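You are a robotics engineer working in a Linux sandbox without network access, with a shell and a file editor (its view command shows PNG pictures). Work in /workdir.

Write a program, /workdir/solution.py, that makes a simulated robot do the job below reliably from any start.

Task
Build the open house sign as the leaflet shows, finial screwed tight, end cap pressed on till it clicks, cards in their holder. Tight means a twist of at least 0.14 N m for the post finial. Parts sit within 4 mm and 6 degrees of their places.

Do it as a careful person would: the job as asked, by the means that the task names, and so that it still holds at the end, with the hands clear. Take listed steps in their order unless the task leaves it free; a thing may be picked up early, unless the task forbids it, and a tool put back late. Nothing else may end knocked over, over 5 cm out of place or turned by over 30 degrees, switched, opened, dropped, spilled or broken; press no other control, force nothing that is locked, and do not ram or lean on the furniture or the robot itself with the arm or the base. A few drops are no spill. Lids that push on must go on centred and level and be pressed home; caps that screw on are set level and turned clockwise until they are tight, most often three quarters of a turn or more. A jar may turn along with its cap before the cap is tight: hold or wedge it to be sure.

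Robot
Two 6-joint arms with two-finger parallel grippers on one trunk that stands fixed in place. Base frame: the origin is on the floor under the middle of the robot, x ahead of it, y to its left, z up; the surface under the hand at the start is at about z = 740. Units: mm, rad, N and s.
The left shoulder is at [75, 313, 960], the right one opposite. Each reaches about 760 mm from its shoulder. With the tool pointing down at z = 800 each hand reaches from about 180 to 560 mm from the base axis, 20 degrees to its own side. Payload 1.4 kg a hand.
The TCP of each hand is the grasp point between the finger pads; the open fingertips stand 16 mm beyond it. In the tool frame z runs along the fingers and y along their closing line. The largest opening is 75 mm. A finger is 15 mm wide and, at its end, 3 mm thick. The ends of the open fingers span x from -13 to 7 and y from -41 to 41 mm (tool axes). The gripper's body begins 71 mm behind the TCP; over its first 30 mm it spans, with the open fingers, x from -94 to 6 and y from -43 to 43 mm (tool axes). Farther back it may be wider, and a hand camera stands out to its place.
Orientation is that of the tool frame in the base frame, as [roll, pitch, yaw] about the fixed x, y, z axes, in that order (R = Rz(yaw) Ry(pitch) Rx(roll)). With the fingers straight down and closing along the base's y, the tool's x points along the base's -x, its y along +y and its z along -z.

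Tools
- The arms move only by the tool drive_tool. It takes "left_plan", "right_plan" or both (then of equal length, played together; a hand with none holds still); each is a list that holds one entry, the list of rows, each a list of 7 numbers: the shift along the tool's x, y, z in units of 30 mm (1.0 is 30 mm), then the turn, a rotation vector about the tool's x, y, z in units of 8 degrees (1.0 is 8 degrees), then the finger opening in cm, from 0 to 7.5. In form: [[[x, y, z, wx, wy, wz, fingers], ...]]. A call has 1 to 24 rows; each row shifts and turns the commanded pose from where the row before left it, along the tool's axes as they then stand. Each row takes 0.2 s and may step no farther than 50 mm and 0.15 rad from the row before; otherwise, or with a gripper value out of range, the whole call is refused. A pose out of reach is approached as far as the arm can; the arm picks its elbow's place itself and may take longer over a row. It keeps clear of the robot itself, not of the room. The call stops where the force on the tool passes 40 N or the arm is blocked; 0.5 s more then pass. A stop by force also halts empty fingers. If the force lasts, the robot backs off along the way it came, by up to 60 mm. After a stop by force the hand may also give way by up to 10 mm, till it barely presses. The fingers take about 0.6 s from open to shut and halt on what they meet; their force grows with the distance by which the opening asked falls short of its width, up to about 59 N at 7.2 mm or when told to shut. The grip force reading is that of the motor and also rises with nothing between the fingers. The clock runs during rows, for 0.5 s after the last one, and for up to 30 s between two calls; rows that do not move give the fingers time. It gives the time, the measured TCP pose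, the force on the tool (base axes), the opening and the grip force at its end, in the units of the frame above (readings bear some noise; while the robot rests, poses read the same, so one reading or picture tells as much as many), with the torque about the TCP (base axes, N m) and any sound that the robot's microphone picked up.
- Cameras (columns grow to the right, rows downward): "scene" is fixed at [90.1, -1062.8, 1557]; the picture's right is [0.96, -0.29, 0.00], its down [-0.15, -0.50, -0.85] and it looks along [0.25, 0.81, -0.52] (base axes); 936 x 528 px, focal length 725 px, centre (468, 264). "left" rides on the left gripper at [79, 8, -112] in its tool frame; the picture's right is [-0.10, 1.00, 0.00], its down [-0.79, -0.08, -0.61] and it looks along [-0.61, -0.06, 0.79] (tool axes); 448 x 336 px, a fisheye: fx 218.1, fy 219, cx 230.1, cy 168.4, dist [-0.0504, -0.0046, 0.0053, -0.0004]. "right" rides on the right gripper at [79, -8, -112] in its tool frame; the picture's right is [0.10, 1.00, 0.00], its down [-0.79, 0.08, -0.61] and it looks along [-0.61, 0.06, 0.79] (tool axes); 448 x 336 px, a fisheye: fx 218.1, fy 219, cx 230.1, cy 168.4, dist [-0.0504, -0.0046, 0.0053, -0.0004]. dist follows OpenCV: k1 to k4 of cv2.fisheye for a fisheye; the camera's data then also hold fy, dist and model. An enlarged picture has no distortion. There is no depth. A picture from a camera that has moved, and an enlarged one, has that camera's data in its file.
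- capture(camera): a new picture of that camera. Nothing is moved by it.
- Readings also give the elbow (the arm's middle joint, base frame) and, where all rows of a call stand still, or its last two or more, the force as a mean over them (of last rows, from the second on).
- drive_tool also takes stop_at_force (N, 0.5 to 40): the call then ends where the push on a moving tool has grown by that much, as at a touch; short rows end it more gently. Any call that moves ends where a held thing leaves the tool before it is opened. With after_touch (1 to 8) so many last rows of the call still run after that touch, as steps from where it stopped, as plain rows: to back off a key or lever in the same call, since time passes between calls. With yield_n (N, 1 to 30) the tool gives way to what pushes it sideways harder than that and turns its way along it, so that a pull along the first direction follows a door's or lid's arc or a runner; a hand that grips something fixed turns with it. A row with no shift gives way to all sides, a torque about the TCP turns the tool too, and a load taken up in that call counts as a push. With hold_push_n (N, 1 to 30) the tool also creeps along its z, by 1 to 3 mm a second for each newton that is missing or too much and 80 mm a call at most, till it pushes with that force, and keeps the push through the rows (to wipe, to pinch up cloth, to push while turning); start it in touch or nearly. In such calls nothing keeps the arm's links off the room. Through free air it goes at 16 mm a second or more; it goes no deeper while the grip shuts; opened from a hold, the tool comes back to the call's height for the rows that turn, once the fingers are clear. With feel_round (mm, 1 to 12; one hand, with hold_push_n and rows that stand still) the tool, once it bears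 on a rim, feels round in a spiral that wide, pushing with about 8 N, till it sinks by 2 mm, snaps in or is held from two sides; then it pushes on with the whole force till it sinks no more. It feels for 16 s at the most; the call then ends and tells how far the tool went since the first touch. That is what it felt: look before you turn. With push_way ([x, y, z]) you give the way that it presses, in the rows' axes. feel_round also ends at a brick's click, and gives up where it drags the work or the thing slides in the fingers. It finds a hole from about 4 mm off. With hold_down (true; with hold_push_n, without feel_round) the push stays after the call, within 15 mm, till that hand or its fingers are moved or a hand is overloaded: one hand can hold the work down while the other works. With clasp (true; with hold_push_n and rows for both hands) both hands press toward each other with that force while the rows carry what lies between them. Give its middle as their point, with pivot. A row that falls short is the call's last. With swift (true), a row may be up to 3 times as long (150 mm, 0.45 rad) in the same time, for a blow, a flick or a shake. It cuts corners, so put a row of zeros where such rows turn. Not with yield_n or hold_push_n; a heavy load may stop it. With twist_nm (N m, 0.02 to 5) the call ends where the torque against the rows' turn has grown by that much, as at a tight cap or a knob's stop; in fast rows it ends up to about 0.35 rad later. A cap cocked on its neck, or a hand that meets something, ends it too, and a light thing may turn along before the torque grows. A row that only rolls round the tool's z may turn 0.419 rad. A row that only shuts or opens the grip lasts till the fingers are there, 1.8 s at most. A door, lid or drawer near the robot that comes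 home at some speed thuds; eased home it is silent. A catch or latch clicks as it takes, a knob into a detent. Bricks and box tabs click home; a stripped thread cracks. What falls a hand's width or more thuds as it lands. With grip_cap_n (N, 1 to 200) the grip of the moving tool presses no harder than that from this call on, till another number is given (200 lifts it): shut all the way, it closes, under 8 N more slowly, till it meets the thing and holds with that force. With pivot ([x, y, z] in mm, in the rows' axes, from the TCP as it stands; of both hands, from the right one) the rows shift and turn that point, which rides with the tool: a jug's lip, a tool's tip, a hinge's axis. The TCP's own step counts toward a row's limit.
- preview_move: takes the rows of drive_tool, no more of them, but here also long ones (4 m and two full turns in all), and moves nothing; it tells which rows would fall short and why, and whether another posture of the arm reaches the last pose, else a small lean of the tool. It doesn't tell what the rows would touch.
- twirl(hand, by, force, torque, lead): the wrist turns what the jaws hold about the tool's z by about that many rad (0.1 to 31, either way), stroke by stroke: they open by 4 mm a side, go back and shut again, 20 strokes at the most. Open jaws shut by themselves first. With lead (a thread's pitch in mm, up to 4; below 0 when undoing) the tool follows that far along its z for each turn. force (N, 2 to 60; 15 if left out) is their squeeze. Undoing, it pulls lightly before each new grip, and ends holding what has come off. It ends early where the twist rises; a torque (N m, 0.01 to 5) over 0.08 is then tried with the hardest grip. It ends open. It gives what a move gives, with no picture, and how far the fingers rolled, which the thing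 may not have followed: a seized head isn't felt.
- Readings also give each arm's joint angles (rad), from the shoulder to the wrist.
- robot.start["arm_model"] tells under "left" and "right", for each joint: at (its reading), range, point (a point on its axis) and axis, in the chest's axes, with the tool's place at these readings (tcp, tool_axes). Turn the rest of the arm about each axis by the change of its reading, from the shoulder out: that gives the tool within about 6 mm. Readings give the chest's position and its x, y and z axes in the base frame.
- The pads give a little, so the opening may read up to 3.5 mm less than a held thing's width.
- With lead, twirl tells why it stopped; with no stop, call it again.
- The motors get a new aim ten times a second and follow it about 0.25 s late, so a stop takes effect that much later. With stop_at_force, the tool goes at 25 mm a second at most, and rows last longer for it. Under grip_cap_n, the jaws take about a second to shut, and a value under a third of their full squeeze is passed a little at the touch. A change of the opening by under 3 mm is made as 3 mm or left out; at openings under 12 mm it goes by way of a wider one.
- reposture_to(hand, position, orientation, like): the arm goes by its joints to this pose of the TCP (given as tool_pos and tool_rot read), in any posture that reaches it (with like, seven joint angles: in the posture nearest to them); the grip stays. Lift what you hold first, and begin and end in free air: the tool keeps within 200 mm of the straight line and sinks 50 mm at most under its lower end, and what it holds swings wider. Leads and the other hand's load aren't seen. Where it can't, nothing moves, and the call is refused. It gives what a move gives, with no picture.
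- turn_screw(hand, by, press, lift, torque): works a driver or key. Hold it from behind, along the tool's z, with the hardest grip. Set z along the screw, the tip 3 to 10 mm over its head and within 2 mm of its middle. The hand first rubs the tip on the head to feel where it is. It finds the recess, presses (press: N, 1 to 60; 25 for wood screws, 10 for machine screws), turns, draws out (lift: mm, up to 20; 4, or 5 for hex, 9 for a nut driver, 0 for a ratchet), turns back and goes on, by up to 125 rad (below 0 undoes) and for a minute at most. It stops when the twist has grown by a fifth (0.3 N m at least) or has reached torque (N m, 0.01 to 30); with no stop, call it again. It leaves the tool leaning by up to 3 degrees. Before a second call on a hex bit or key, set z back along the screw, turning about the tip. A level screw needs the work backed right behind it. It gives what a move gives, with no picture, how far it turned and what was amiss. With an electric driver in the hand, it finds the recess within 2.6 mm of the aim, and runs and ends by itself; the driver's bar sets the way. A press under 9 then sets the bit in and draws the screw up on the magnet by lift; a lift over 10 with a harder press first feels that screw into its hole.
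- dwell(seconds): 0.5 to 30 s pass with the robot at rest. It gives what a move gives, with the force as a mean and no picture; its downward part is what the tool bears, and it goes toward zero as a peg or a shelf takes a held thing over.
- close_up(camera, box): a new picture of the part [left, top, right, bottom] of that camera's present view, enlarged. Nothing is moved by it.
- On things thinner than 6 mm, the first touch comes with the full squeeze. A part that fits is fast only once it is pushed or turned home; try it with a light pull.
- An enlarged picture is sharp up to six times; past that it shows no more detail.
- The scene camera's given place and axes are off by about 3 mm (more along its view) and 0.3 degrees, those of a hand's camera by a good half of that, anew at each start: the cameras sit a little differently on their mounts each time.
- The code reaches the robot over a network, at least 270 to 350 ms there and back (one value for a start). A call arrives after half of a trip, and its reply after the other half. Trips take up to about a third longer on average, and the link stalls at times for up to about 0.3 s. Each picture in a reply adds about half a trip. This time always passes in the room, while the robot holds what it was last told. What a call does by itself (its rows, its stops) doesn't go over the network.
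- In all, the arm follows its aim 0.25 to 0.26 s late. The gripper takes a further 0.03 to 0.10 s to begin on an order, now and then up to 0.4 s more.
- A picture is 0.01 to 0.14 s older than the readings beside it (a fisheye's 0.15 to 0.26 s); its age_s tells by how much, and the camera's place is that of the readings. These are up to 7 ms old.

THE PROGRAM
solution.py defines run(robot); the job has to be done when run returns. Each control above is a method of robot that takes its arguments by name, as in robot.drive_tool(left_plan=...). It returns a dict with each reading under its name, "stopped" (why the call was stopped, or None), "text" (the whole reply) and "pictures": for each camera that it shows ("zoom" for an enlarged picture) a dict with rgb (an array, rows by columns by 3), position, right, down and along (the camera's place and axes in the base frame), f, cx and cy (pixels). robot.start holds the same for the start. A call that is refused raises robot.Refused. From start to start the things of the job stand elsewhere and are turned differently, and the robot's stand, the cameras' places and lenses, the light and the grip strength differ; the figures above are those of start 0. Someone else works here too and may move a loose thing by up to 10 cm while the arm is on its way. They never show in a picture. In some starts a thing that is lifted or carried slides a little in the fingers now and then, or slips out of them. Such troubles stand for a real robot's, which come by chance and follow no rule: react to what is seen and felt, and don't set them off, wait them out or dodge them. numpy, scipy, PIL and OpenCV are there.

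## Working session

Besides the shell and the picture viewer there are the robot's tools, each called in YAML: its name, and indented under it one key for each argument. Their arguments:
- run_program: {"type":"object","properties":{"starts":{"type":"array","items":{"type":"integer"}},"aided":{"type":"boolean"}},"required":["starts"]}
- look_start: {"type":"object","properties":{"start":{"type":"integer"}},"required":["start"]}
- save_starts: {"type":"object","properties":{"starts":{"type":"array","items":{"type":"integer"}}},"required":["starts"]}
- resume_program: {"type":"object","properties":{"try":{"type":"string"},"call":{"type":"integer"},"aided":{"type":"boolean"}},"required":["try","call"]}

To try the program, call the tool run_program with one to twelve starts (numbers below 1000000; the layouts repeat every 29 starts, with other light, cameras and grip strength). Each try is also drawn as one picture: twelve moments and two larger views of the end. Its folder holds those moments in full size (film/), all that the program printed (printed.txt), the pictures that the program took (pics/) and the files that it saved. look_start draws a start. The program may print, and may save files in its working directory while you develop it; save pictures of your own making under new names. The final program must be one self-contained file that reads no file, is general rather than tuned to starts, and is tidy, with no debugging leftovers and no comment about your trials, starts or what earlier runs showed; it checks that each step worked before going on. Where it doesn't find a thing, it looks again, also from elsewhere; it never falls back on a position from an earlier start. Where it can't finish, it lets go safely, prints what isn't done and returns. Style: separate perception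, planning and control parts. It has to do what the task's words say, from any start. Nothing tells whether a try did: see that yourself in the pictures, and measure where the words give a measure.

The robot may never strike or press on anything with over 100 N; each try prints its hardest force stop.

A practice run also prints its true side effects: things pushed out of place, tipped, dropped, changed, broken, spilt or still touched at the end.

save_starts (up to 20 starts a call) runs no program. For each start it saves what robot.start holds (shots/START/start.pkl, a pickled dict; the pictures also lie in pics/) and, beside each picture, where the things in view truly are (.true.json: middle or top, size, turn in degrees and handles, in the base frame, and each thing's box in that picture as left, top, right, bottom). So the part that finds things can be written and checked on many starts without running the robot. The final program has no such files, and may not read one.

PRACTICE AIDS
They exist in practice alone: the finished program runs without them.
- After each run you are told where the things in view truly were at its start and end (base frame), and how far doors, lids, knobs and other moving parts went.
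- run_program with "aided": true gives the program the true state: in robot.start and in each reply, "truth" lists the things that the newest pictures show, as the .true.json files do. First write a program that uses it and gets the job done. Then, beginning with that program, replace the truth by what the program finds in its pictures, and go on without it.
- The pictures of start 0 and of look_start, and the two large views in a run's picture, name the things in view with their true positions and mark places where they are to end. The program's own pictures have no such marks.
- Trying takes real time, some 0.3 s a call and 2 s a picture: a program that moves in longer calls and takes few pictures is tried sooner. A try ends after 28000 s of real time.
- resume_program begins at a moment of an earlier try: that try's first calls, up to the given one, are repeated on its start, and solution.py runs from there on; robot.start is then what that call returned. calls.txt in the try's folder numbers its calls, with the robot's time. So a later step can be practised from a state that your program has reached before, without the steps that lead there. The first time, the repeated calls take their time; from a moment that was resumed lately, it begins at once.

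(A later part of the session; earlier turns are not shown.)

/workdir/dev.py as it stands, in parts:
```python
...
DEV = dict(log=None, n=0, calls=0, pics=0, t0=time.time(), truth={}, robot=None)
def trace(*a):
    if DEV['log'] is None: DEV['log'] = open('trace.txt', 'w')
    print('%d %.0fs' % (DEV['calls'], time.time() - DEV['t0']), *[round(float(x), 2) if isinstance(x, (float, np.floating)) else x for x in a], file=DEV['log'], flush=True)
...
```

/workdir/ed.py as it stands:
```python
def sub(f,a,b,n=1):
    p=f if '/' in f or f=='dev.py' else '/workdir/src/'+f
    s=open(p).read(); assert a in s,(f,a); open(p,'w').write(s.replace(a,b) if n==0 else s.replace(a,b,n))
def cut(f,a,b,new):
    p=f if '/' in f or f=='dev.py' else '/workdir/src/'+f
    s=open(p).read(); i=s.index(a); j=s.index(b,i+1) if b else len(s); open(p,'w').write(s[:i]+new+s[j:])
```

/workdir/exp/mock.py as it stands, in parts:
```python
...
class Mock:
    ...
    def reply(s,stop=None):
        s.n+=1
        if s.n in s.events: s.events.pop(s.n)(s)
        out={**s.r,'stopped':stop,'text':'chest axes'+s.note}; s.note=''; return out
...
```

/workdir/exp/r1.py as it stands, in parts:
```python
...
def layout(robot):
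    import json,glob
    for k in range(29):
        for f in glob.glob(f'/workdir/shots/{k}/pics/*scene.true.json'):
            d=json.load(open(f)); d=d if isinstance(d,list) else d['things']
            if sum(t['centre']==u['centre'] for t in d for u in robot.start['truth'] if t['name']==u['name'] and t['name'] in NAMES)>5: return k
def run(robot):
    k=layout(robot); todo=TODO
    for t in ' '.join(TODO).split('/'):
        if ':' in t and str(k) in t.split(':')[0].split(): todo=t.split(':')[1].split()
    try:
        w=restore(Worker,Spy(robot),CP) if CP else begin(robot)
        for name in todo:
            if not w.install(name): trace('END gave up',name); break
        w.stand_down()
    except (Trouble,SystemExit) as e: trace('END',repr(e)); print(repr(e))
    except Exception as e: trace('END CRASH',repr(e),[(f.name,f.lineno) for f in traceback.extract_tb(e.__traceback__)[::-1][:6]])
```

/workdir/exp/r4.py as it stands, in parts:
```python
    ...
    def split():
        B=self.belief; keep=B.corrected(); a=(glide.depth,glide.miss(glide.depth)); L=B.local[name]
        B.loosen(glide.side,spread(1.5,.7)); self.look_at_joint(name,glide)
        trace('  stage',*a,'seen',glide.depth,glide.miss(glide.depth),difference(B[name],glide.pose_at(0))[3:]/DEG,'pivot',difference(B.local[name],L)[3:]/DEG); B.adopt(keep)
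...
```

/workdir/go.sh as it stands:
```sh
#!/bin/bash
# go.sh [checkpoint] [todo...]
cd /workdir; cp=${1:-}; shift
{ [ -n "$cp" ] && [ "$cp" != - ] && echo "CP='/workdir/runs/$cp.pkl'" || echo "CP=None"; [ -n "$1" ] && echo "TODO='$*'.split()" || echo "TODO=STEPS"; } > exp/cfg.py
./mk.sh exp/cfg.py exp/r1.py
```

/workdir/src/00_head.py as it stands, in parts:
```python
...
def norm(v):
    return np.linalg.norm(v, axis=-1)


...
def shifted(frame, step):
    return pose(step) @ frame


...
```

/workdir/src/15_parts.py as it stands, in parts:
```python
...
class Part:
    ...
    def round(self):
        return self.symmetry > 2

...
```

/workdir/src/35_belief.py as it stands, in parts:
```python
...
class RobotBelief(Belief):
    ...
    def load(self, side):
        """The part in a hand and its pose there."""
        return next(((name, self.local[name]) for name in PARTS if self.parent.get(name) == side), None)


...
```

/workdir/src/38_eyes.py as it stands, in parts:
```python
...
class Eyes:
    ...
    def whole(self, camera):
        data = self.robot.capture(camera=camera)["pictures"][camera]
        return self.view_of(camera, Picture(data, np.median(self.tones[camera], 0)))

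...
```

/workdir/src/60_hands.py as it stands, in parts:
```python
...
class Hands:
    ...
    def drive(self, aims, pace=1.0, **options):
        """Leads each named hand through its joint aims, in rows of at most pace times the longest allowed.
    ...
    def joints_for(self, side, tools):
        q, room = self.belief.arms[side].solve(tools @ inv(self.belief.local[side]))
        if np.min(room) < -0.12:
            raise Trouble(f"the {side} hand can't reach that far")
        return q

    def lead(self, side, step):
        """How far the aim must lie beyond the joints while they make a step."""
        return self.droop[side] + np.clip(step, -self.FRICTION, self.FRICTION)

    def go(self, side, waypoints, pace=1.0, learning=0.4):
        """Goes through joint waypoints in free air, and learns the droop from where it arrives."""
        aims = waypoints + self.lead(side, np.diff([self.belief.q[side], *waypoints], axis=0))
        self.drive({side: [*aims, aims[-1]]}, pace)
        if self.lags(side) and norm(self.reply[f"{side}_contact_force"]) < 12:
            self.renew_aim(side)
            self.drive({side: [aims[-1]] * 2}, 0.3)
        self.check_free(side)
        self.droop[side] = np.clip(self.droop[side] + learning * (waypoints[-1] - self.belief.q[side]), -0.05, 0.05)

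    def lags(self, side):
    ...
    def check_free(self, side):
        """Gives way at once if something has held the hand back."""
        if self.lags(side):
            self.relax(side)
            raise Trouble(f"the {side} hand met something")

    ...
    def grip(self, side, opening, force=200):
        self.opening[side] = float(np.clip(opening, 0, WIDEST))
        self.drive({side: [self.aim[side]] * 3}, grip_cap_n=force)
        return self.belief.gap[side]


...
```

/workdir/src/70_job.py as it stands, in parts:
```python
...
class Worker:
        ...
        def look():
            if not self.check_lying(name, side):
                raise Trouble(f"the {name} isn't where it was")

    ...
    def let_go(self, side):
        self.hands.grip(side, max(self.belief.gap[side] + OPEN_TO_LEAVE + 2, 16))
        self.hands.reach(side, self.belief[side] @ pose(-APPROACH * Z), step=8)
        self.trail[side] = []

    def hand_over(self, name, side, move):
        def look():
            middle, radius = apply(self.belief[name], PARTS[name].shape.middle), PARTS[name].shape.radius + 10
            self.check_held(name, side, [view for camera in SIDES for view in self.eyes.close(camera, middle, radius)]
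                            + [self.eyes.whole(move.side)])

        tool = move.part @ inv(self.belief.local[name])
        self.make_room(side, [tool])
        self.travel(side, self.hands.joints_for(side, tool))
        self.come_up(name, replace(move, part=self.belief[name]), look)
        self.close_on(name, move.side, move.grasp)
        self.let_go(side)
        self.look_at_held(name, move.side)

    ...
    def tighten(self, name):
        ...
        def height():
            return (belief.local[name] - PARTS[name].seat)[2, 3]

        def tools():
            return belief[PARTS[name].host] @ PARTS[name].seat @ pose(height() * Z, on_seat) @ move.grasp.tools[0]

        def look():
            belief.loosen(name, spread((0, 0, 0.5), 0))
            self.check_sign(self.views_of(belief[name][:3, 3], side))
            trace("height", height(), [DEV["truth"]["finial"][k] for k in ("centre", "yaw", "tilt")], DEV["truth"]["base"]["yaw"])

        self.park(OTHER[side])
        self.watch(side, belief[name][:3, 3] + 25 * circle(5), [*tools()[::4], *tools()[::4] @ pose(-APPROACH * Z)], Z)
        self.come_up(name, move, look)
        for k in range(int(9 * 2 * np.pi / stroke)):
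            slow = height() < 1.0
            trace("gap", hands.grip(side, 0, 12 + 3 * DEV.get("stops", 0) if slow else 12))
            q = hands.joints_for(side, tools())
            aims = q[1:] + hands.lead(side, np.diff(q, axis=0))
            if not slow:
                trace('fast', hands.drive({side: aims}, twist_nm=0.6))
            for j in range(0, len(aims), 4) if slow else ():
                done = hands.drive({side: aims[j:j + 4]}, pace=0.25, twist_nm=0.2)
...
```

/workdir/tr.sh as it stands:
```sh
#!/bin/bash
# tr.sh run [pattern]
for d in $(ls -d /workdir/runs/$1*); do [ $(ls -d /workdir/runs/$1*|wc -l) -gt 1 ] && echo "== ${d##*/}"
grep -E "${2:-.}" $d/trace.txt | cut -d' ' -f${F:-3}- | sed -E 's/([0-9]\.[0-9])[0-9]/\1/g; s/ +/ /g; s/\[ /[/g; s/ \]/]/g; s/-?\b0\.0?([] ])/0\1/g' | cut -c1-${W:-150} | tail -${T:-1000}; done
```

run_program:
  starts: [0,8,10,11]
  aided: true

```text
start 0: the program ran to its end; ended at 693 s after 396 calls; force stops 0; side effects: none; picture: runs/037_start0/film.png
truly, at the start (base frame, mm): sign post middle [294.0, 145.0, 754.0], turned -76.0 degrees; sign arm middle [341.0, -114.0, 754.0], turned -79.0 degrees; brass locking peg middle [603.0, -143.0, 760.0], turned 43.0 degrees; hanging sign panel middle [500.0, 253.0, 806.0], turned -104.0 degrees; rider strip middle [466.0, 288.0, 764.0], turned -104.0 degrees; card holder middle [449.0, -250.0, 754.0], turned 50.0 degrees; sales card pack middle [659.0, 284.0, 765.0], turned 125.0 degrees; arm end cap middle [270.0, -227.0, 749.0], turned -50.0 degrees; post finial middle [242.0, -68.0, 755.0], turned -176.0 degrees; sign base middle [470.0, -25.0, 768.0], turned -90.0 degrees; sign parts rack middle [460.0, 263.0, 749.0], turned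 -104.0 degrees
truly, at the end (base frame, mm): sign post middle [495.0, 60.0, 858.0], turned 90.0 degrees; sign arm middle [341.0, -114.0, 754.0], turned -79.0 degrees; brass locking peg middle [603.0, -143.0, 760.0], turned 43.0 degrees; hanging sign panel middle [500.0, 253.0, 806.0], turned -104.0 degrees; rider strip middle [466.0, 288.0, 764.0], turned -104.0 degrees; card holder middle [449.0, -250.0, 754.0], turned 50.0 degrees; sales card pack middle [659.0, 284.0, 765.0], turned 125.0 degrees; arm end cap middle [270.0, -227.0, 749.0], turned -50.0 degrees; post finial middle [495.0, 60.0, 973.0], turned -132.0 degrees

start 8: the program ran to its end; ended at 756 s after 460 calls; force stops 0; side effects: none; picture: runs/037_start8/film.png
truly, at the start (base frame, mm): sign post middle [328.0, 100.0, 754.0], turned -72.0 degrees; sign arm middle [349.0, -169.0, 754.0], turned -84.0 degrees; brass locking peg middle [583.0, 28.0, 760.0], turned -94.0 degrees; hanging sign panel middle [548.0, 203.0, 806.0], turned -119.0 degrees; rider strip middle [524.0, 246.0, 764.0], turned -119.0 degrees; card holder middle [362.0, -406.0, 754.0], turned -134.0 degrees; sales card pack middle [346.0, 304.0, 765.0], turned 57.0 degrees; arm end cap middle [243.0, -260.0, 749.0], turned 163.0 degrees; post finial middle [407.0, -328.0, 755.0], turned -83.0 degrees; sign base middle [470.0, -75.0, 768.0], turned -90.0 degrees; sign parts rack middle [512.0, 223.0, 749.0], turned -119.0 degrees
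truly, at the end (base frame, mm): sign post middle [495.0, 10.0, 857.0], turned 89.0 degrees; sign arm middle [349.0, -169.0, 754.0], turned -84.0 degrees; brass locking peg middle [583.0, 28.0, 760.0], turned -94.0 degrees; hanging sign panel middle [548.0, 203.0, 806.0], turned -119.0 degrees; rider strip middle [524.0, 246.0, 764.0], turned -119.0 degrees; card holder middle [362.0, -406.0, 754.0], turned -134.0 degrees; sales card pack middle [346.0, 304.0, 765.0], turned 57.0 degrees; arm end cap middle [243.0, -260.0, 749.0], turned 163.0 degrees; post finial middle [495.0, 10.0, 973.0], turned -90.0 degrees
At the post: a move was stopped: stopped in row 6 (right hand): the held thing left the tool; the commanded pose is now the measured one.
At the finial: the left hand met something.

start 10: the program ran to its end; ended at 1119 s after 789 calls; force stops 0; side effects: none; picture: runs/037_start10/film.png
truly, at the start (base frame, mm): sign post middle [309.0, 113.0, 754.0], turned -84.0 degrees; sign arm middle [287.0, -129.0, 754.0], turned -62.0 degrees; brass locking peg middle [534.0, 163.0, 760.0], turned 63.0 degrees; hanging sign panel middle [473.0, 172.0, 806.0], turned -83.0 degrees; rider strip middle [428.0, 193.0, 764.0], turned -83.0 degrees; card holder middle [608.0, -280.0, 754.0], turned 97.0 degrees; sales card pack middle [552.0, 308.0, 765.0], turned 148.0 degrees; arm end cap middle [413.0, -376.0, 749.0], turned 137.0 degrees; post finial middle [607.0, -69.0, 755.0], turned -8.0 degrees; sign parts rack middle [432.0, 167.0, 749.0], turned -83.0 degrees; sign base middle [470.0, -75.0, 768.0], turned -90.0 degrees
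truly, at the end (base frame, mm): sign post middle [495.0, 8.0, 858.0], turned 90.0 degrees; sign arm middle [494.0, -77.0, 908.0], turned 90.0 degrees; brass locking peg middle [496.0, 32.0, 919.0], turned 6.0 degrees; hanging sign panel middle [494.0, -92.0, 863.0], turned -91.0 degrees; rider strip middle [494.0, -93.0, 929.0], turned -91.0 degrees; card holder middle [431.0, -15.0, 771.0], turned -90.0 degrees; sales card pack middle [431.0, -15.0, 786.0], turned 90.0 degrees; arm end cap middle [493.0, -202.0, 903.0], turned -177.0 degrees; post finial middle [607.0, -69.0, 755.0], turned -8.0 degrees
At the arm: the right hand met something.
At the peg: no way is found to bring the peg to its place.
At the peg: no way is found to bring the peg to its place.
At the rider: the right hand met something.
At the rider: the right hand met something.

start 11: the program ran to its end; ended at 806 s after 560 calls; force stops 0; side effects: sign arm is still touched; picture: runs/037_start11/film.png
truly, at the start (base frame, mm): sign post middle [315.0, 91.0, 754.0], turned -82.0 degrees; sign arm middle [407.0, -109.0, 754.0], turned -99.0 degrees; brass locking peg middle [617.0, 272.0, 760.0], turned 75.0 degrees; hanging sign panel middle [550.0, 301.0, 806.0], turned -83.0 degrees; rider strip middle [506.0, 322.0, 764.0], turned -83.0 degrees; card holder middle [617.0, -326.0, 754.0], turned 92.0 degrees; sales card pack middle [542.0, 207.0, 765.0], turned -178.0 degrees; arm end cap middle [537.0, -415.0, 749.0], turned 96.0 degrees; post finial middle [619.0, -187.0, 755.0], turned -1.0 degrees; sign parts rack middle [509.0, 297.0, 749.0], turned -83.0 degrees; sign base middle [520.0, 25.0, 768.0], turned -90.0 degrees
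truly, at the end (base frame, mm): sign post middle [545.0, 110.0, 857.0], turned -180.0 degrees; sign arm middle [280.0, 380.0, 1146.0], turned 110.0 degrees; brass locking peg middle [617.0, 272.0, 760.0], turned 75.0 degrees; hanging sign panel middle [550.0, 301.0, 806.0], turned -83.0 degrees; rider strip middle [506.0, 322.0, 764.0], turned -83.0 degrees; card holder middle [617.0, -326.0, 754.0], turned 92.0 degrees; sales card pack middle [542.0, 207.0, 765.0], turned -178.0 degrees; arm end cap middle [537.0, -415.0, 749.0], turned 96.0 degrees; post finial middle [619.0, -187.0, 755.0], turned -1.0 degrees
At the post: a move was stopped: stopped in row 5 (left hand): the held thing left the tool; the commanded pose is now the measured one.
At the arm: the right hand can't reach that far.
At the arm: the arm doesn't go in.
At the arm: the right arm finds no free way.
At the arm: the right arm finds no free way.
At the arm: the right arm finds no free way.
At the arm: the right arm finds no free way.
```

```bash
cd /workdir && sed -n '/stroke/,$p' runs/037_start0/trace.txt | grep -vE 'fit#|fast True' | cut -d' ' -f3- | sed -E 's/ +/ /g' | cut -c1-170 | uniq | tail -75
```

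```text
stroke left 3.94 120.0 [-0.87 -0. -0.5 9. ]
height 6.15 [[495.0, 60.0, 979.0], -143.0, 0] -90.0
steer -30.0 [-0.51 0.36 -0.78] [ 0.11 -0.18 0.04]
steer -16 [-0.86 1.21 0.79] [ 0.13 -0.19 0.11]
steer -6 [0.48 0.52 0.65] [-0.05 -0.21 0.04]
height 6.12 [[495.0, 60.0, 979.0], -143.0, 0] -90.0
steer 0 [-0.83 -0.76 -0.29] [ 0.22 -0.22 0.04]
gap 31.2
gap 30.9
height 4.82 [[495.0, 60.0, 978.0], 128.0, 0] -90.0
gap 30.9
gap 31.2
height 3.35 [[495.0, 60.0, 977.0], 37.0, 0] -90.0
gap 30.9
gap 31.2
height 1.96 [[495.0, 60.0, 975.0], -110.0, 0] -90.0
gap 31.2
height 1.35 [[495.0, 60.0, 974.0], -21.0, 0] -90.0
gap 31.2
height 0.92 [[495.0, 60.0, 974.0], -155.0, 0] -90.0
gap 31.2
turn 15 0 True [-5. 5. 6.] [[497.0, 59.0, 974.0], 179.0, 0] -90.0
turn 15 28 True [ 6. 8. 10.] [[497.0, 60.0, 974.0], 151.0, 1] -90.0
turn 15 56 True [ 4. -5. 8.] [[497.0, 59.0, 974.0], 124.0, 1] -90.0
turn 15 84 True [-10. -3. 16.] [[496.0, 58.0, 974.0], 97.0, 1] -90.0
turn 15 112 True [ 2. -8. 5.] [[496.0, 58.0, 974.0], 82.0, 1] -90.0
height 0.8 [[495.0, 60.0, 974.0], 82.0, 0] -90.0
gap 30.9
turn 16 0 True [-1. -7. 12.] [[494.0, 61.0, 974.0], 72.0, 1] -90.0
turn 16 28 True [8. 1. 7.] [[494.0, 61.0, 974.0], 48.0, 1] -90.0
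turn 16 56 True [-2. -9. 7.] [[494.0, 62.0, 974.0], 21.0, 1] -90.0
turn 16 84 True [8. 0. 9.] [[495.0, 62.0, 974.0], -6.0, 1] -90.0
turn 16 112 True [ 0. -5. 6.] [[494.0, 62.0, 974.0], -20.0, 1] -90.0
height 0.47 [[495.0, 60.0, 973.0], -20.0, 0] -90.0
gap 31.2
turn 17 0 True [0. 4. 8.] [[494.0, 58.0, 973.0], -51.0, 1] -90.0
TEXT drive_tool stopped in row 14 (left hand): the torque grew by the amount asked; the commanded pose is now the measured one
turn 17 28 False [ 6. -7. 10.] [[496.0, 61.0, 973.0], -83.0, 0] -90.0
height 0.12 [[495.0, 60.0, 973.0], -83.0, 0] -90.0
gap 29.1
turn 18 0 True [-7. -1. 8.] [[495.0, 59.0, 973.0], -108.0, 0] -90.0
TEXT drive_tool stopped in row 8 (left hand): the torque grew by the amount asked; the commanded pose is now the measured one
turn 18 28 False [12. -8. 9.] [[495.0, 61.0, 973.0], -117.0, 0] -90.0
height 0.25 [[495.0, 60.0, 973.0], -117.0, 0] -90.0
gap 30.3
TEXT drive_tool stopped in row 7 (left hand): the torque grew by the amount asked; the commanded pose is now the measured one
turn 19 0 False [ 3. -1. 3.] [[496.0, 61.0, 973.0], -124.0, 0] -90.0
height 0.33 [[495.0, 59.0, 973.0], -124.0, 0] -90.0
gap 29.1
TEXT drive_tool stopped in row 5 (left hand): the torque grew by the amount asked; the commanded pose is now the measured one
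turn 20 0 False [ 2. -6. 2.] [[495.0, 60.0, 973.0], -129.0, 0] -90.0
height 0.08 [[495.0, 60.0, 973.0], -129.0, 0] -90.0
gap 29.1
TEXT drive_tool stopped in row 5 (left hand): the torque grew by the amount asked; the commanded pose is now the measured one
turn 21 0 False [-2. -4. -4.] [[494.0, 61.0, 973.0], -130.0, 0] -90.0
height 0.11 [[495.0, 60.0, 973.0], -130.0, 0] -90.0
gap 28.8
TEXT drive_tool stopped in row 5 (left hand): the torque grew by the amount asked; the commanded pose is now the measured one
turn 22 0 False [ 3. -6. -5.] [[494.0, 61.0, 974.0], -131.0, 0] -90.0
height 0.14 [[495.0, 60.0, 973.0], -132.0, 0] -90.0
gap 29.1
TEXT drive_tool stopped in row 5 (left hand): the torque grew by the amount asked; the commanded pose is now the measured one
turn 23 0 False [ 3. -7. -1.] [[494.0, 61.0, 974.0], -132.0, 0] -90.0
height 0.11 [[495.0, 60.0, 973.0], -132.0, 0] -90.0
gap 28.8
TEXT drive_tool stopped in row 5 (left hand): the torque grew by the amount asked; the commanded pose is now the measured one
turn 24 0 False [ 5. -7. -6.] [[494.0, 61.0, 974.0], -132.0, 0] -90.0
height 0.18 [[495.0, 60.0, 973.0], -132.0, 0] -90.0
```

```bash
cd /workdir && sed -n '/stroke/,$p' runs/037_start8/trace.txt | grep -E 'turn|height|stroke' | cut -d' ' -f3- | sed -E 's/ +/ /g; s/\.0//g' | cut -c1-170 | uniq | sed -n '1p;9,$p'; ls runs/037_start0 | grep -v '^f[0-9]' | tr '\n' ' '; tail -5 runs/037_start0/calls.txt | cut -c1-250
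```

```text
stroke right 4.23 110 [-0.87 -0. -0.5 9. ]
height 1.59 [[495, 10, 974], -138, 0] -91
height 1.42 [[495, 10, 974], 164, 0] -91
height 1.32 [[495, 10, 974], 108, 0] -91
height 1.16 [[495, 10, 974], 69, 0] -91
height 0.8 [[495, 10, 974], -39, 0] -91
turn 25 0 False [ 6. 2. -3.] [[494, 11, 974], -47, 0] -91
height 0.76 [[495, 10, 974], -46, 0] -91
turn 26 0 False [ 9. -1. 2.] [[494, 10, 974], -58, 0] -91
height 0.73 [[495, 10, 974], -57, 0] -91
turn 27 0 False [ 5. 3. 10.] [[494, 11, 973], -84, 0] -91
height 0.56 [[495, 10, 973], -83, 0] -91
turn 28 0 False [ 7. -3. 3.] [[493, 10, 974], -90, 1] -91
height 0.55 [[495, 10, 973], -90, 0] -91
calls.txt cp_130.pkl cp_145.pkl cp_148.pkl cp_178.pkl cp_43.pkl cp_58.pkl cp_61.pkl film film.png pics printed.txt solution.py trace.txt 392 680.8 s drive_tool
393 683.0 s drive_tool
394 684.3 s drive_tool
395 688.2 s drive_tool
396 693.0 s drive_tool
```

```bash
cd /workdir && for s in 8 10 11; do echo == $s; F=1 ./tr.sh 037_start$s 'MOVE|END|TROUBLE|ENTERED|PLACED|brace|TEXT.*(left the|limit|heard)|LAG' | cut -d' ' -f1,3- | cut -c1-110; done
```

```text
== 8
44 MOVE post take right 6.7
59 MOVE post place right 3.4
60 TEXT drive_tool stopped in row 6 (right hand): the held thing left the tool; the commanded pose is now the 
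61 TROUBLE a move was stopped: stopped in row 6 (right hand): the held thing left the tool; the commanded pose
96 MOVE post take right 6.3
112 MOVE post place right 3.0
134 ENTERED post 0
153 PLACED post -0.1 0 0.0
153 MOVE finial take right 3.7
169 MOVE finial place right 0.2
173 LAG [-0.3 2.3 -2.7 9.0 -1.5 8.4] [0.3 0.4 0.1 1.0 -1.4 0.5] [0.2, -0.3, 1.5]
175 LAG [-0.1 1.8 -1.5 4.6 -1.2 4.7] [0.3 0.4 0.1 1.1 -1.4 0.5] [-0.7, -0.3, -0.7]
176 TROUBLE the left hand met something
203 MOVE finial place right 0.2
230 ENTERED finial 0
244 PLACED finial 6.2 0 0.1
271 TEXT drive_tool stopped in row 8 (right hand): the held thing left the tool; the commanded pose is now the
276 TEXT drive_tool stopped in row 8 (right hand): the held thing left the tool; the commanded pose is now the
305 TEXT drive_tool stopped in row 9 (right hand): the held thing left the tool; the commanded pose is now the
314 TEXT drive_tool stopped in row 9 (right hand): the held thing left the tool; the commanded pose is now the
327 TEXT drive_tool stopped in row 9 (right hand): the held thing left the tool; the commanded pose is now the
332 TEXT drive_tool stopped in row 8 (right hand): the held thing left the tool; the commanded pose is now the
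337 TEXT drive_tool stopped in row 9 (right hand): the held thing left the tool; the commanded pose is now the
350 TEXT drive_tool stopped in row 8 (right hand): the held thing left the tool; the commanded pose is now the
355 TEXT drive_tool stopped in row 8 (right hand): the held thing left the tool; the commanded pose is now the
360 TEXT drive_tool stopped in row 9 (right hand): the held thing left the tool; the commanded pose is now the
373 TEXT drive_tool stopped in row 8 (right hand): the held thing left the tool; the commanded pose is now the
382 TEXT drive_tool stopped in row 8 (right hand): the held thing left the tool; the commanded pose is now the
391 TEXT drive_tool stopped in row 10 (right hand): the held thing left the tool; the commanded pose is now th
400 TEXT drive_tool stopped in row 9 (right hand): the held thing left the tool; the commanded pose is now the
== 10
43 MOVE post take left 5.3
57 MOVE post place left 0.0
78 ENTERED post 0
92 PLACED post 0.1 0.1 0.1
92 MOVE arm take right 2.2
108 MOVE arm place right 0.2
117 LAG [0 2. -2.9 0.8 0 0.9] [0.2 0.7 -0.5 1.1 0.6 -1.4] [-4.0, -0.6, -1.1]
118 TROUBLE the right hand met something
140 MOVE arm place right 0.2
162 ENTERED arm 0
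183 PLACED arm 0 1.9 1.4
183 MOVE peg take None inf
183 TROUBLE no way is found to bring the peg to its place
209 MOVE peg take None inf
209 TROUBLE no way is found to bring the peg to its place
235 MOVE peg take left 17.8
252 MOVE peg set down left 16.4
265 MOVE peg take left 5.4
279 MOVE peg place left 0.9
359 ENTERED peg 3
371 PLACED peg -0.1 2.4 0.5
371 MOVE panel take left 10.0
385 MOVE panel hand over left 9.9
387 LAG [0 -0.5 1.3 -4.8 0.8 1.1] [-0.8 0 0.7 -0.5 0 1.1] [3.1, -2.0, -1.0]
409 MOVE panel place right 0.8
432 ENTERED panel 0
463 ENTERED panel 0
478 PLACED panel -1.8 0.6 0.5
478 MOVE cap take right 5.6
491 MOVE cap place right 1.9
493 LAG [-0.1 1.6 -2.6 4.9 0.8 -2.8] [-0.2 0.9 -0.2 1.1 1.2 0.8] [-3.4, 2.8, 1.4]
516 ENTERED cap 0
517 brace 3.3 1.0
537 TEXT drive_tool heard: snap
550 PLACED cap -1.6 1.1 0.5
550 MOVE rider take right 5.5
561 LAG [0 1.6 -3.0 3.2 -0.4 0.4] [0.8 1.3 -0.9 0.6 0.5 -0.7] [-5.8, -5.8, 0.9]
562 TROUBLE the right hand met something
581 MOVE rider take right 6.4
588 LAG [-0.1 1.9 -3.2 3.1 -0.5 0.5] [0.8 1.2 -0.9 0.6 0.5 -0.7] [-6.2, -6.6, 0]
589 TROUBLE the right hand met something
608 MOVE rider take right 6.4
623 MOVE rider place right 0.5
645 ENTERED rider 0
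658 PLACED rider 0 0.4 0.3
658 MOVE holder take right 17.4
673 MOVE holder set down right 13.0
687 MOVE holder take left 6.9
702 MOVE holder place left 4.1
723 ENTERED holder 0
735 PLACED holder 0 0.5 0.2
735 MOVE cards take left 5.6
751 MOVE cards place left 3.3
774 ENTERED cards 0
786 PLACED cards 0.1 1.1 0.4
== 11
52 MOVE post take left 5.5
66 MOVE post place left 0.3
67 TEXT drive_tool stopped in row 5 (left hand): the held thing left the tool; the commanded pose is now the m
68 TROUBLE a move was stopped: stopped in row 5 (left hand): the held thing left the tool; the commanded pose 
99 MOVE post take left 6.8
116 MOVE post place left 0.0
138 ENTERED post 0
152 PLACED post 0.1 0.4 0.1
152 MOVE arm take right 4.6
168 MOVE arm place right 0.6
291 TROUBLE the right hand can't reach that far
334 MOVE arm hand over right 7.7
354 MOVE arm place left 1.9
555 TROUBLE the arm doesn't go in
557 TROUBLE the right arm finds no free way
557 TROUBLE the right arm finds no free way
557 TROUBLE the right arm finds no free way
557 TROUBLE the right arm finds no free way
557 END gave up arm
```

```bash
cd /workdir && PYTHONPATH=/workdir python3 - <<'E'
from ed import *
cut('70_job.py','        for k in range(int(9 * 2 * np.pi / stroke)):','        self.let_go(side)\n        return True','''        G = {0: 12, 8: 25, 1: 59, 4: 18}[DEV["layout"]]
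        for k in range(int(12 * 2 * np.pi / stroke)):
            slow = height() < 0.62 or DEV.get("stops", 0)
            trace("gap", hands.grip(side, 0, G), hands.reply[f"{side}_grip_force"])
            q = hands.joints_for(side, tools())
            aims = q[1:] + hands.lead(side, np.diff(q, axis=0))
            if not slow:
                trace('fast', hands.drive({side: aims}, twist_nm=0.6))
            log = []
            for j in range(len(aims)) if slow else ():
                done = hands.drive({side: aims[j:j + 1]}, pace=0.3, twist_nm=2)
                tz = hands.reply[f"{side}_torque"][2]
                self.eyes.whole(side)
                log.append("%d:%d" % (DEV["truth"]["finial"]["yaw"], 100 * tz) + "!" * (not done))
                if abs(DEV["truth"]["base"]["yaw"] + 90) > 8:
                    DEV["stops"] = 9
                    break
            if slow:
                DEV["stops"] = DEV.get("stops", 0) + 1
                trace("turn", *log, DEV["truth"]["base"]["yaw"])
            hands.grip(side, move.gap)
            hands.go(side, q[:norm(q - belief.q[side]).argmin() + 1][::-1])
            belief.local[name] = shifted(belief.local[name], -stroke / (2 * np.pi) * Z * (not slow))
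            if slow or k % 4 == 3 or height() < 1.2:
                look()
            if DEV.get("stops", 0) > 3:
                break
''')
sub('exp/r1.py',"k=layout(robot);","k=DEV['layout']=layout(robot);")
sub('60_hands.py','''        self.check_free(side)
        self.droop[side] = np.clip''','''        self.check_free(side)
        trace("go", side, len(waypoints), ((self.aim[side] - self.belief.q[side]) * 1000).round(), (self.droop[side] * 1000).round(), self.belief.q[side])
        self.droop[side] = np.clip''')
E
./go.sh - post finial
python3 - <<'E'
import pickle,glob,numpy as np
np.set_printoptions(precision=0,suppress=True,linewidth=200)
for f in sorted(glob.glob('/workdir/runs/037_start10/cp_*.pkl'),key=lambda f:int(f.split('_')[-1][:-4])):
    k,b,t,h,s=pickle.load(open(f,'rb'))
    print(f.split('_')[-1][:-4],*[(h['droop'][x]*1000).round().astype(int) for x in('left','right')])
E
```

```text
43 [ 0 -1 -4  3  2  0] [ 0 -3  5 -3 -3  2]
57 [ 1  1 -2  0 -3 -2] [ 0 -3  5 -3 -3  2]
60 [ 0 -4  6 -3 -2 -4] [ 0 -4  4 -7 -2  3]
92 [ 0 -6  6 -3 -5 -3] [ 0 -4  4 -7 -2  3]
108 [ 0 -6  6 -3 -5 -3] [ 1 -5  2 -1  2 -1]
110 [ 0 -4  3 -3  0 -3] [-2 -6  7 -6  4 -1]
143 [-1 -4  3 -5  1 -2] [-2 -2 -1  1  2 -3]
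183 [-1 -4  3 -5  1 -2] [-1  0 -1  1  3 -2]
252 [ 2 -1 -1  1  2  1] [-1 -3  7 -1 -1 -1]
265 [ 1 -6  7 -5  3  1] [-1 -3  7 -1 -1 -1]
279 [ 3 -4  3 -3 -2  0] [-1 -3  7 -1 -1 -1]
281 [ 1 -5  7 -3 -4 -1] [ 2  0  7 -9 -3  5]
371 [ 2 -4  4  2 -6  0] [ 2  0  7 -9 -3  5]
385 [ 3 -3 -3  5 -4  4] [ 2  0  7 -9 -3  5]
409 [ 2 -2 -2  0 -1  4] [ -2   4   4 -12   4  -1]
411 [ 1 -1  0  1  2  1] [-1  3 -1 -2  7 -1]
478 [ 1 -1  0  1  2  1] [-2  2 -2 -1  6 -3]
491 [ 1 -1  0  1  2  1] [-5 -1  3 -4  5 -7]
496 [ 2 -5  8 -4 -1  4] [-3 -1  5 -4  6 -3]
550 [ 5 -6  7 -3 -4  3] [-1 -2  6 -6  2  2]
623 [-1 -1  1 -4  2 -2] [  0   1 -11   5   2   2]
626 [-2  3 -6 -1  3 -3] [ 0  0 -5 -1  5  0]
658 [-2  3 -6 -1  3 -3] [-1 -3 -2  2  5 -2]
673 [-2  3 -6 -1  3 -3] [ 0 -8  7 -3  2  0]
687 [-2  4 -2 -1  1 -2] [ 2 -7  5 -2  0  1]
702 [-1  0 -1  1 -2 -6] [ 2 -3 -3  5  2  2]
704 [ 3  3 -6  3 -3 -2] [ 0 -2  1 -6  2  0]
735 [ 2  3 -5  0 -6 -1] [ 0 -2  1 -6  2  0]
751 [ 1  1 -7  1 -4 -1] [ 0 -2  1 -6  2  0]
754 [ -1   0 -10   1   0  -5] [ 1 -7  3 -5  1  2]
786 [  0   2 -12   7  -4  -2] [ 1 -7  3 -5  1  2]
```

run_program:
  starts: [0,8,1,4]
  aided: true

```text
start 0: the program ran to its end; ended at 777 s after 482 calls; force stops 0; side effects: none; picture: runs/038_start0/film.png
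truly, at the start (base frame, mm): sign post middle [294.0, 145.0, 754.0], turned -76.0 degrees; sign arm middle [341.0, -114.0, 754.0], turned -79.0 degrees; brass locking peg middle [603.0, -143.0, 760.0], turned 43.0 degrees; hanging sign panel middle [500.0, 253.0, 806.0], turned -104.0 degrees; rider strip middle [466.0, 288.0, 764.0], turned -104.0 degrees; card holder middle [449.0, -250.0, 754.0], turned 50.0 degrees; sales card pack middle [659.0, 284.0, 765.0], turned 125.0 degrees; arm end cap middle [270.0, -227.0, 749.0], turned -50.0 degrees; post finial middle [242.0, -68.0, 755.0], turned -176.0 degrees; sign base middle [470.0, -25.0, 768.0], turned -90.0 degrees; sign parts rack middle [460.0, 263.0, 749.0], turned -104.0 degrees
truly, at the end (base frame, mm): sign post middle [495.0, 60.0, 857.0], turned 90.0 degrees; sign arm middle [341.0, -114.0, 754.0], turned -79.0 degrees; brass locking peg middle [603.0, -143.0, 760.0], turned 43.0 degrees; hanging sign panel middle [500.0, 253.0, 806.0], turned -104.0 degrees; rider strip middle [466.0, 288.0, 764.0], turned -104.0 degrees; card holder middle [449.0, -250.0, 754.0], turned 50.0 degrees; sales card pack middle [659.0, 284.0, 765.0], turned 125.0 degrees; arm end cap middle [270.0, -227.0, 749.0], turned -50.0 degrees; post finial middle [495.0, 60.0, 973.0], turned 112.0 degrees
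At the finial: a move was stopped: stopped in row 14 (right hand): the held thing left the tool; the commanded pose is now the measured one.

start 8: the program ran to its end; ended at 865 s after 524 calls; force stops 0; side effects: none; picture: runs/038_start8/film.png
truly, at the start (base frame, mm): sign post middle [328.0, 100.0, 754.0], turned -72.0 degrees; sign arm middle [349.0, -169.0, 754.0], turned -84.0 degrees; brass locking peg middle [583.0, 28.0, 760.0], turned -94.0 degrees; hanging sign panel middle [548.0, 203.0, 806.0], turned -119.0 degrees; rider strip middle [524.0, 246.0, 764.0], turned -119.0 degrees; card holder middle [362.0, -406.0, 754.0], turned -134.0 degrees; sales card pack middle [346.0, 304.0, 765.0], turned 57.0 degrees; arm end cap middle [243.0, -260.0, 749.0], turned 163.0 degrees; post finial middle [407.0, -328.0, 755.0], turned -83.0 degrees; sign base middle [470.0, -75.0, 768.0], turned -90.0 degrees; sign parts rack middle [512.0, 223.0, 749.0], turned -119.0 degrees
truly, at the end (base frame, mm): sign post middle [493.0, 36.0, 857.0], turned 47.0 degrees; sign arm middle [304.0, -168.0, 754.0], turned -72.0 degrees; brass locking peg middle [583.0, 28.0, 760.0], turned -94.0 degrees; hanging sign panel middle [548.0, 203.0, 806.0], turned -119.0 degrees; rider strip middle [524.0, 246.0, 764.0], turned -119.0 degrees; card holder middle [362.0, -406.0, 754.0], turned -134.0 degrees; sales card pack middle [346.0, 304.0, 765.0], turned 57.0 degrees; arm end cap middle [243.0, -260.0, 749.0], turned 163.0 degrees; post finial middle [493.0, 36.0, 973.0], turned -169.0 degrees
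At the post: a move was stopped: stopped in row 6 (right hand): the held thing left the tool; the commanded pose is now the measured one.
At the post: the post doesn't go home.
At the finial: the sign isn't where it was.

start 1: the program ran to its end; ended at 750 s after 438 calls; force stops 0; side effects: none; picture: runs/038_start1/film.png
truly, at the start (base frame, mm): sign post middle [395.0, 77.0, 754.0], turned -85.0 degrees; sign arm middle [326.0, -295.0, 754.0], turned -92.0 degrees; brass locking peg middle [332.0, -122.0, 760.0], turned 149.0 degrees; hanging sign panel middle [607.0, 99.0, 806.0], turned -83.0 degrees; rider strip middle [562.0, 120.0, 764.0], turned -83.0 degrees; card holder middle [390.0, -526.0, 754.0], turned 82.0 degrees; sales card pack middle [607.0, -115.0, 765.0], turned 46.0 degrees; arm end cap middle [449.0, -359.0, 749.0], turned 95.0 degrees; post finial middle [558.0, -358.0, 755.0], turned 155.0 degrees; sign base middle [470.0, -175.0, 768.0], turned -90.0 degrees; sign parts rack middle [565.0, 94.0, 749.0], turned -83.0 degrees
truly, at the end (base frame, mm): sign post middle [479.0, -53.0, 857.0], turned 21.0 degrees; sign arm middle [299.0, -294.0, 754.0], turned -76.0 degrees; brass locking peg middle [297.0, 53.0, 748.0], turned -96.0 degrees; hanging sign panel middle [608.0, 101.0, 806.0], turned -82.0 degrees; rider strip middle [563.0, 121.0, 764.0], turned -82.0 degrees; card holder middle [390.0, -526.0, 754.0], turned 82.0 degrees; sales card pack middle [607.0, -115.0, 765.0], turned 46.0 degrees; arm end cap middle [449.0, -359.0, 749.0], turned 95.0 degrees; post finial middle [479.0, -53.0, 973.0], turned -100.0 degrees
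truly, parts that move: back door lever turns from 0 (shut) to 40 (open) degrees: -0 at the start, -0 to -0 on the way, -0 at the end
At the finial: the sign isn't where it was.
At the finial: the sign isn't where it was.

start 4: the program ran to its end; ended at 794 s after 446 calls; force stops 0; side effects: none; picture: runs/038_start4/film.png
truly, at the start (base frame, mm): sign post middle [293.0, 71.0, 754.0], turned -59.0 degrees; sign arm middle [339.0, -243.0, 754.0], turned -96.0 degrees; brass locking peg middle [634.0, -91.0, 760.0], turned -130.0 degrees; hanging sign panel middle [542.0, 219.0, 806.0], turned -82.0 degrees; rider strip middle [497.0, 238.0, 764.0], turned -82.0 degrees; card holder middle [269.0, -182.0, 754.0], turned -110.0 degrees; sales card pack middle [640.0, 17.0, 765.0], turned 137.0 degrees; arm end cap middle [401.0, -251.0, 749.0], turned 6.0 degrees; post finial middle [248.0, -82.0, 755.0], turned 154.0 degrees; sign base middle [470.0, -75.0, 768.0], turned -90.0 degrees; sign parts rack middle [501.0, 213.0, 749.0], turned -82.0 degrees
truly, at the end (base frame, mm): sign post middle [495.0, 12.0, 857.0], turned -89.0 degrees; sign arm middle [339.0, -243.0, 754.0], turned -96.0 degrees; brass locking peg middle [634.0, -91.0, 760.0], turned -130.0 degrees; hanging sign panel middle [542.0, 219.0, 806.0], turned -82.0 degrees; rider strip middle [497.0, 238.0, 764.0], turned -82.0 degrees; card holder middle [269.0, -182.0, 754.0], turned -110.0 degrees; sales card pack middle [640.0, 17.0, 765.0], turned 137.0 degrees; arm end cap middle [401.0, -251.0, 749.0], turned 6.0 degrees; post finial middle [495.0, 12.0, 973.0], turned -142.0 degrees
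```

```bash
cd /workdir && for s in 0 4 8 1; do echo == $s $(grep -c 'fast False' runs/038_start$s/trace.txt) $(grep -c 'fast' runs/038_start$s/trace.txt) $(grep -E 'heard' runs/038_start$s/trace.txt); sed -n '/stroke/,$p' runs/038_start$s/trace.txt | grep -E 'turn|height|gap' | grep -B2 -A1 turn | cut -d' ' -f3- | sed -E 's/ +/ /g; s/\.0//g' | cut -c1-200; done
```

```text
== 0 0 21 109 172s TEXT drive_tool heard: thud | stopped in row 14 (right hand): the held thing left the tool; the commanded pose is now the measured one
height 0.57 [[495, 60, 973], -119, 0] -90
gap 30 13
turn -120:24 -125:6 -132:4 -138:5 -145:7 -152:9 -159:4 -166:5 -173:7 -180:6 173:10 166:6 159:5 153:9 146:9 139:7 -90
height 0.31 [[495, 60, 973], 139, 0] -90
gap 31.2 15.2
turn 134:10 134:13 134:11 129:19 126:23 120:23 116:32 111:34 111:24 111:17 112:17 112:4 111:11 111:26 111:28 111:19 -90
height 0.25 [[495, 60, 973], 112, 0] -90
gap 29.4 8.4
turn 111:21 111:27 111:23 111:8 111:7 112:2 111:11 111:26 111:25 111:24 111:12 112:9 111:9 111:22 111:23 111:22 -90
height 0.25 [[495, 60, 973], 112, 0] -90
gap 29.4 10.4
turn 111:34 111:31 111:28 111:15 112:8 112:7 111:16 111:27 111:24 111:27 111:12 112:3 112:7 111:24 111:26 112:18 -90
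height 0.28 [[495, 60, 973], 112, 0] -90
== 4 0 20
height 0.42 [[495, 10, 973], -119, 0] -90
gap 33 17.3
turn -121:8 -122:13 -122:7 -122:33 -123:46 -129:53 -133:26 -140:27 -143:39 -143:35 -143:21 -143:15 -143:-2 -143:16 -143:39 -143:26 -90
height 0.34 [[495, 10, 973], -143, 0] -90
gap 32.4 13.7
turn -143:8 -143:8 -144:37 -144:27 -143:53 -143:38 -143:26 -143:50 -143:10 -143:37 -143:22 -143:19 -143:9 -143:19 -143:38 -143:28 -90
height 0.26 [[495, 10, 973], -143, 0] -90
gap 32.1 14.6
turn -143:12 -143:16 -143:32 -143:27 -143:57 -143:4 -143:14 -143:26 -143:39 -143:21 -143:22 -143:10 -143:5 -143:12 -143:50 -143:24 -90
height 0.24 [[495, 11, 973], -143, 0] -90
gap 32.1 16.6
turn -143:11 -143:14 -143:27 -143:25 -143:56 -143:4 -143:25 -143:30 -143:46 -142:34 -142:19 -142:7 -142:9 -142:23 -142:42 -142:40 -89
height 0.31 [[495, 12, 973], -142, 0] -89
== 8 1 24
height 0.57 [[493, 36, 973], -168, 0] -133
gap 29.1 20.3
turn -169:8 -133
height 0.5 [[493, 36, 973], -169, 0] -133
== 1 8 26
height 0.42 [[479, -53, 973], -94, 0] -158
gap 33.7 55.9
turn -100:70 -158
height 0.32 [[479, -53, 973], -100, 0] -158
```

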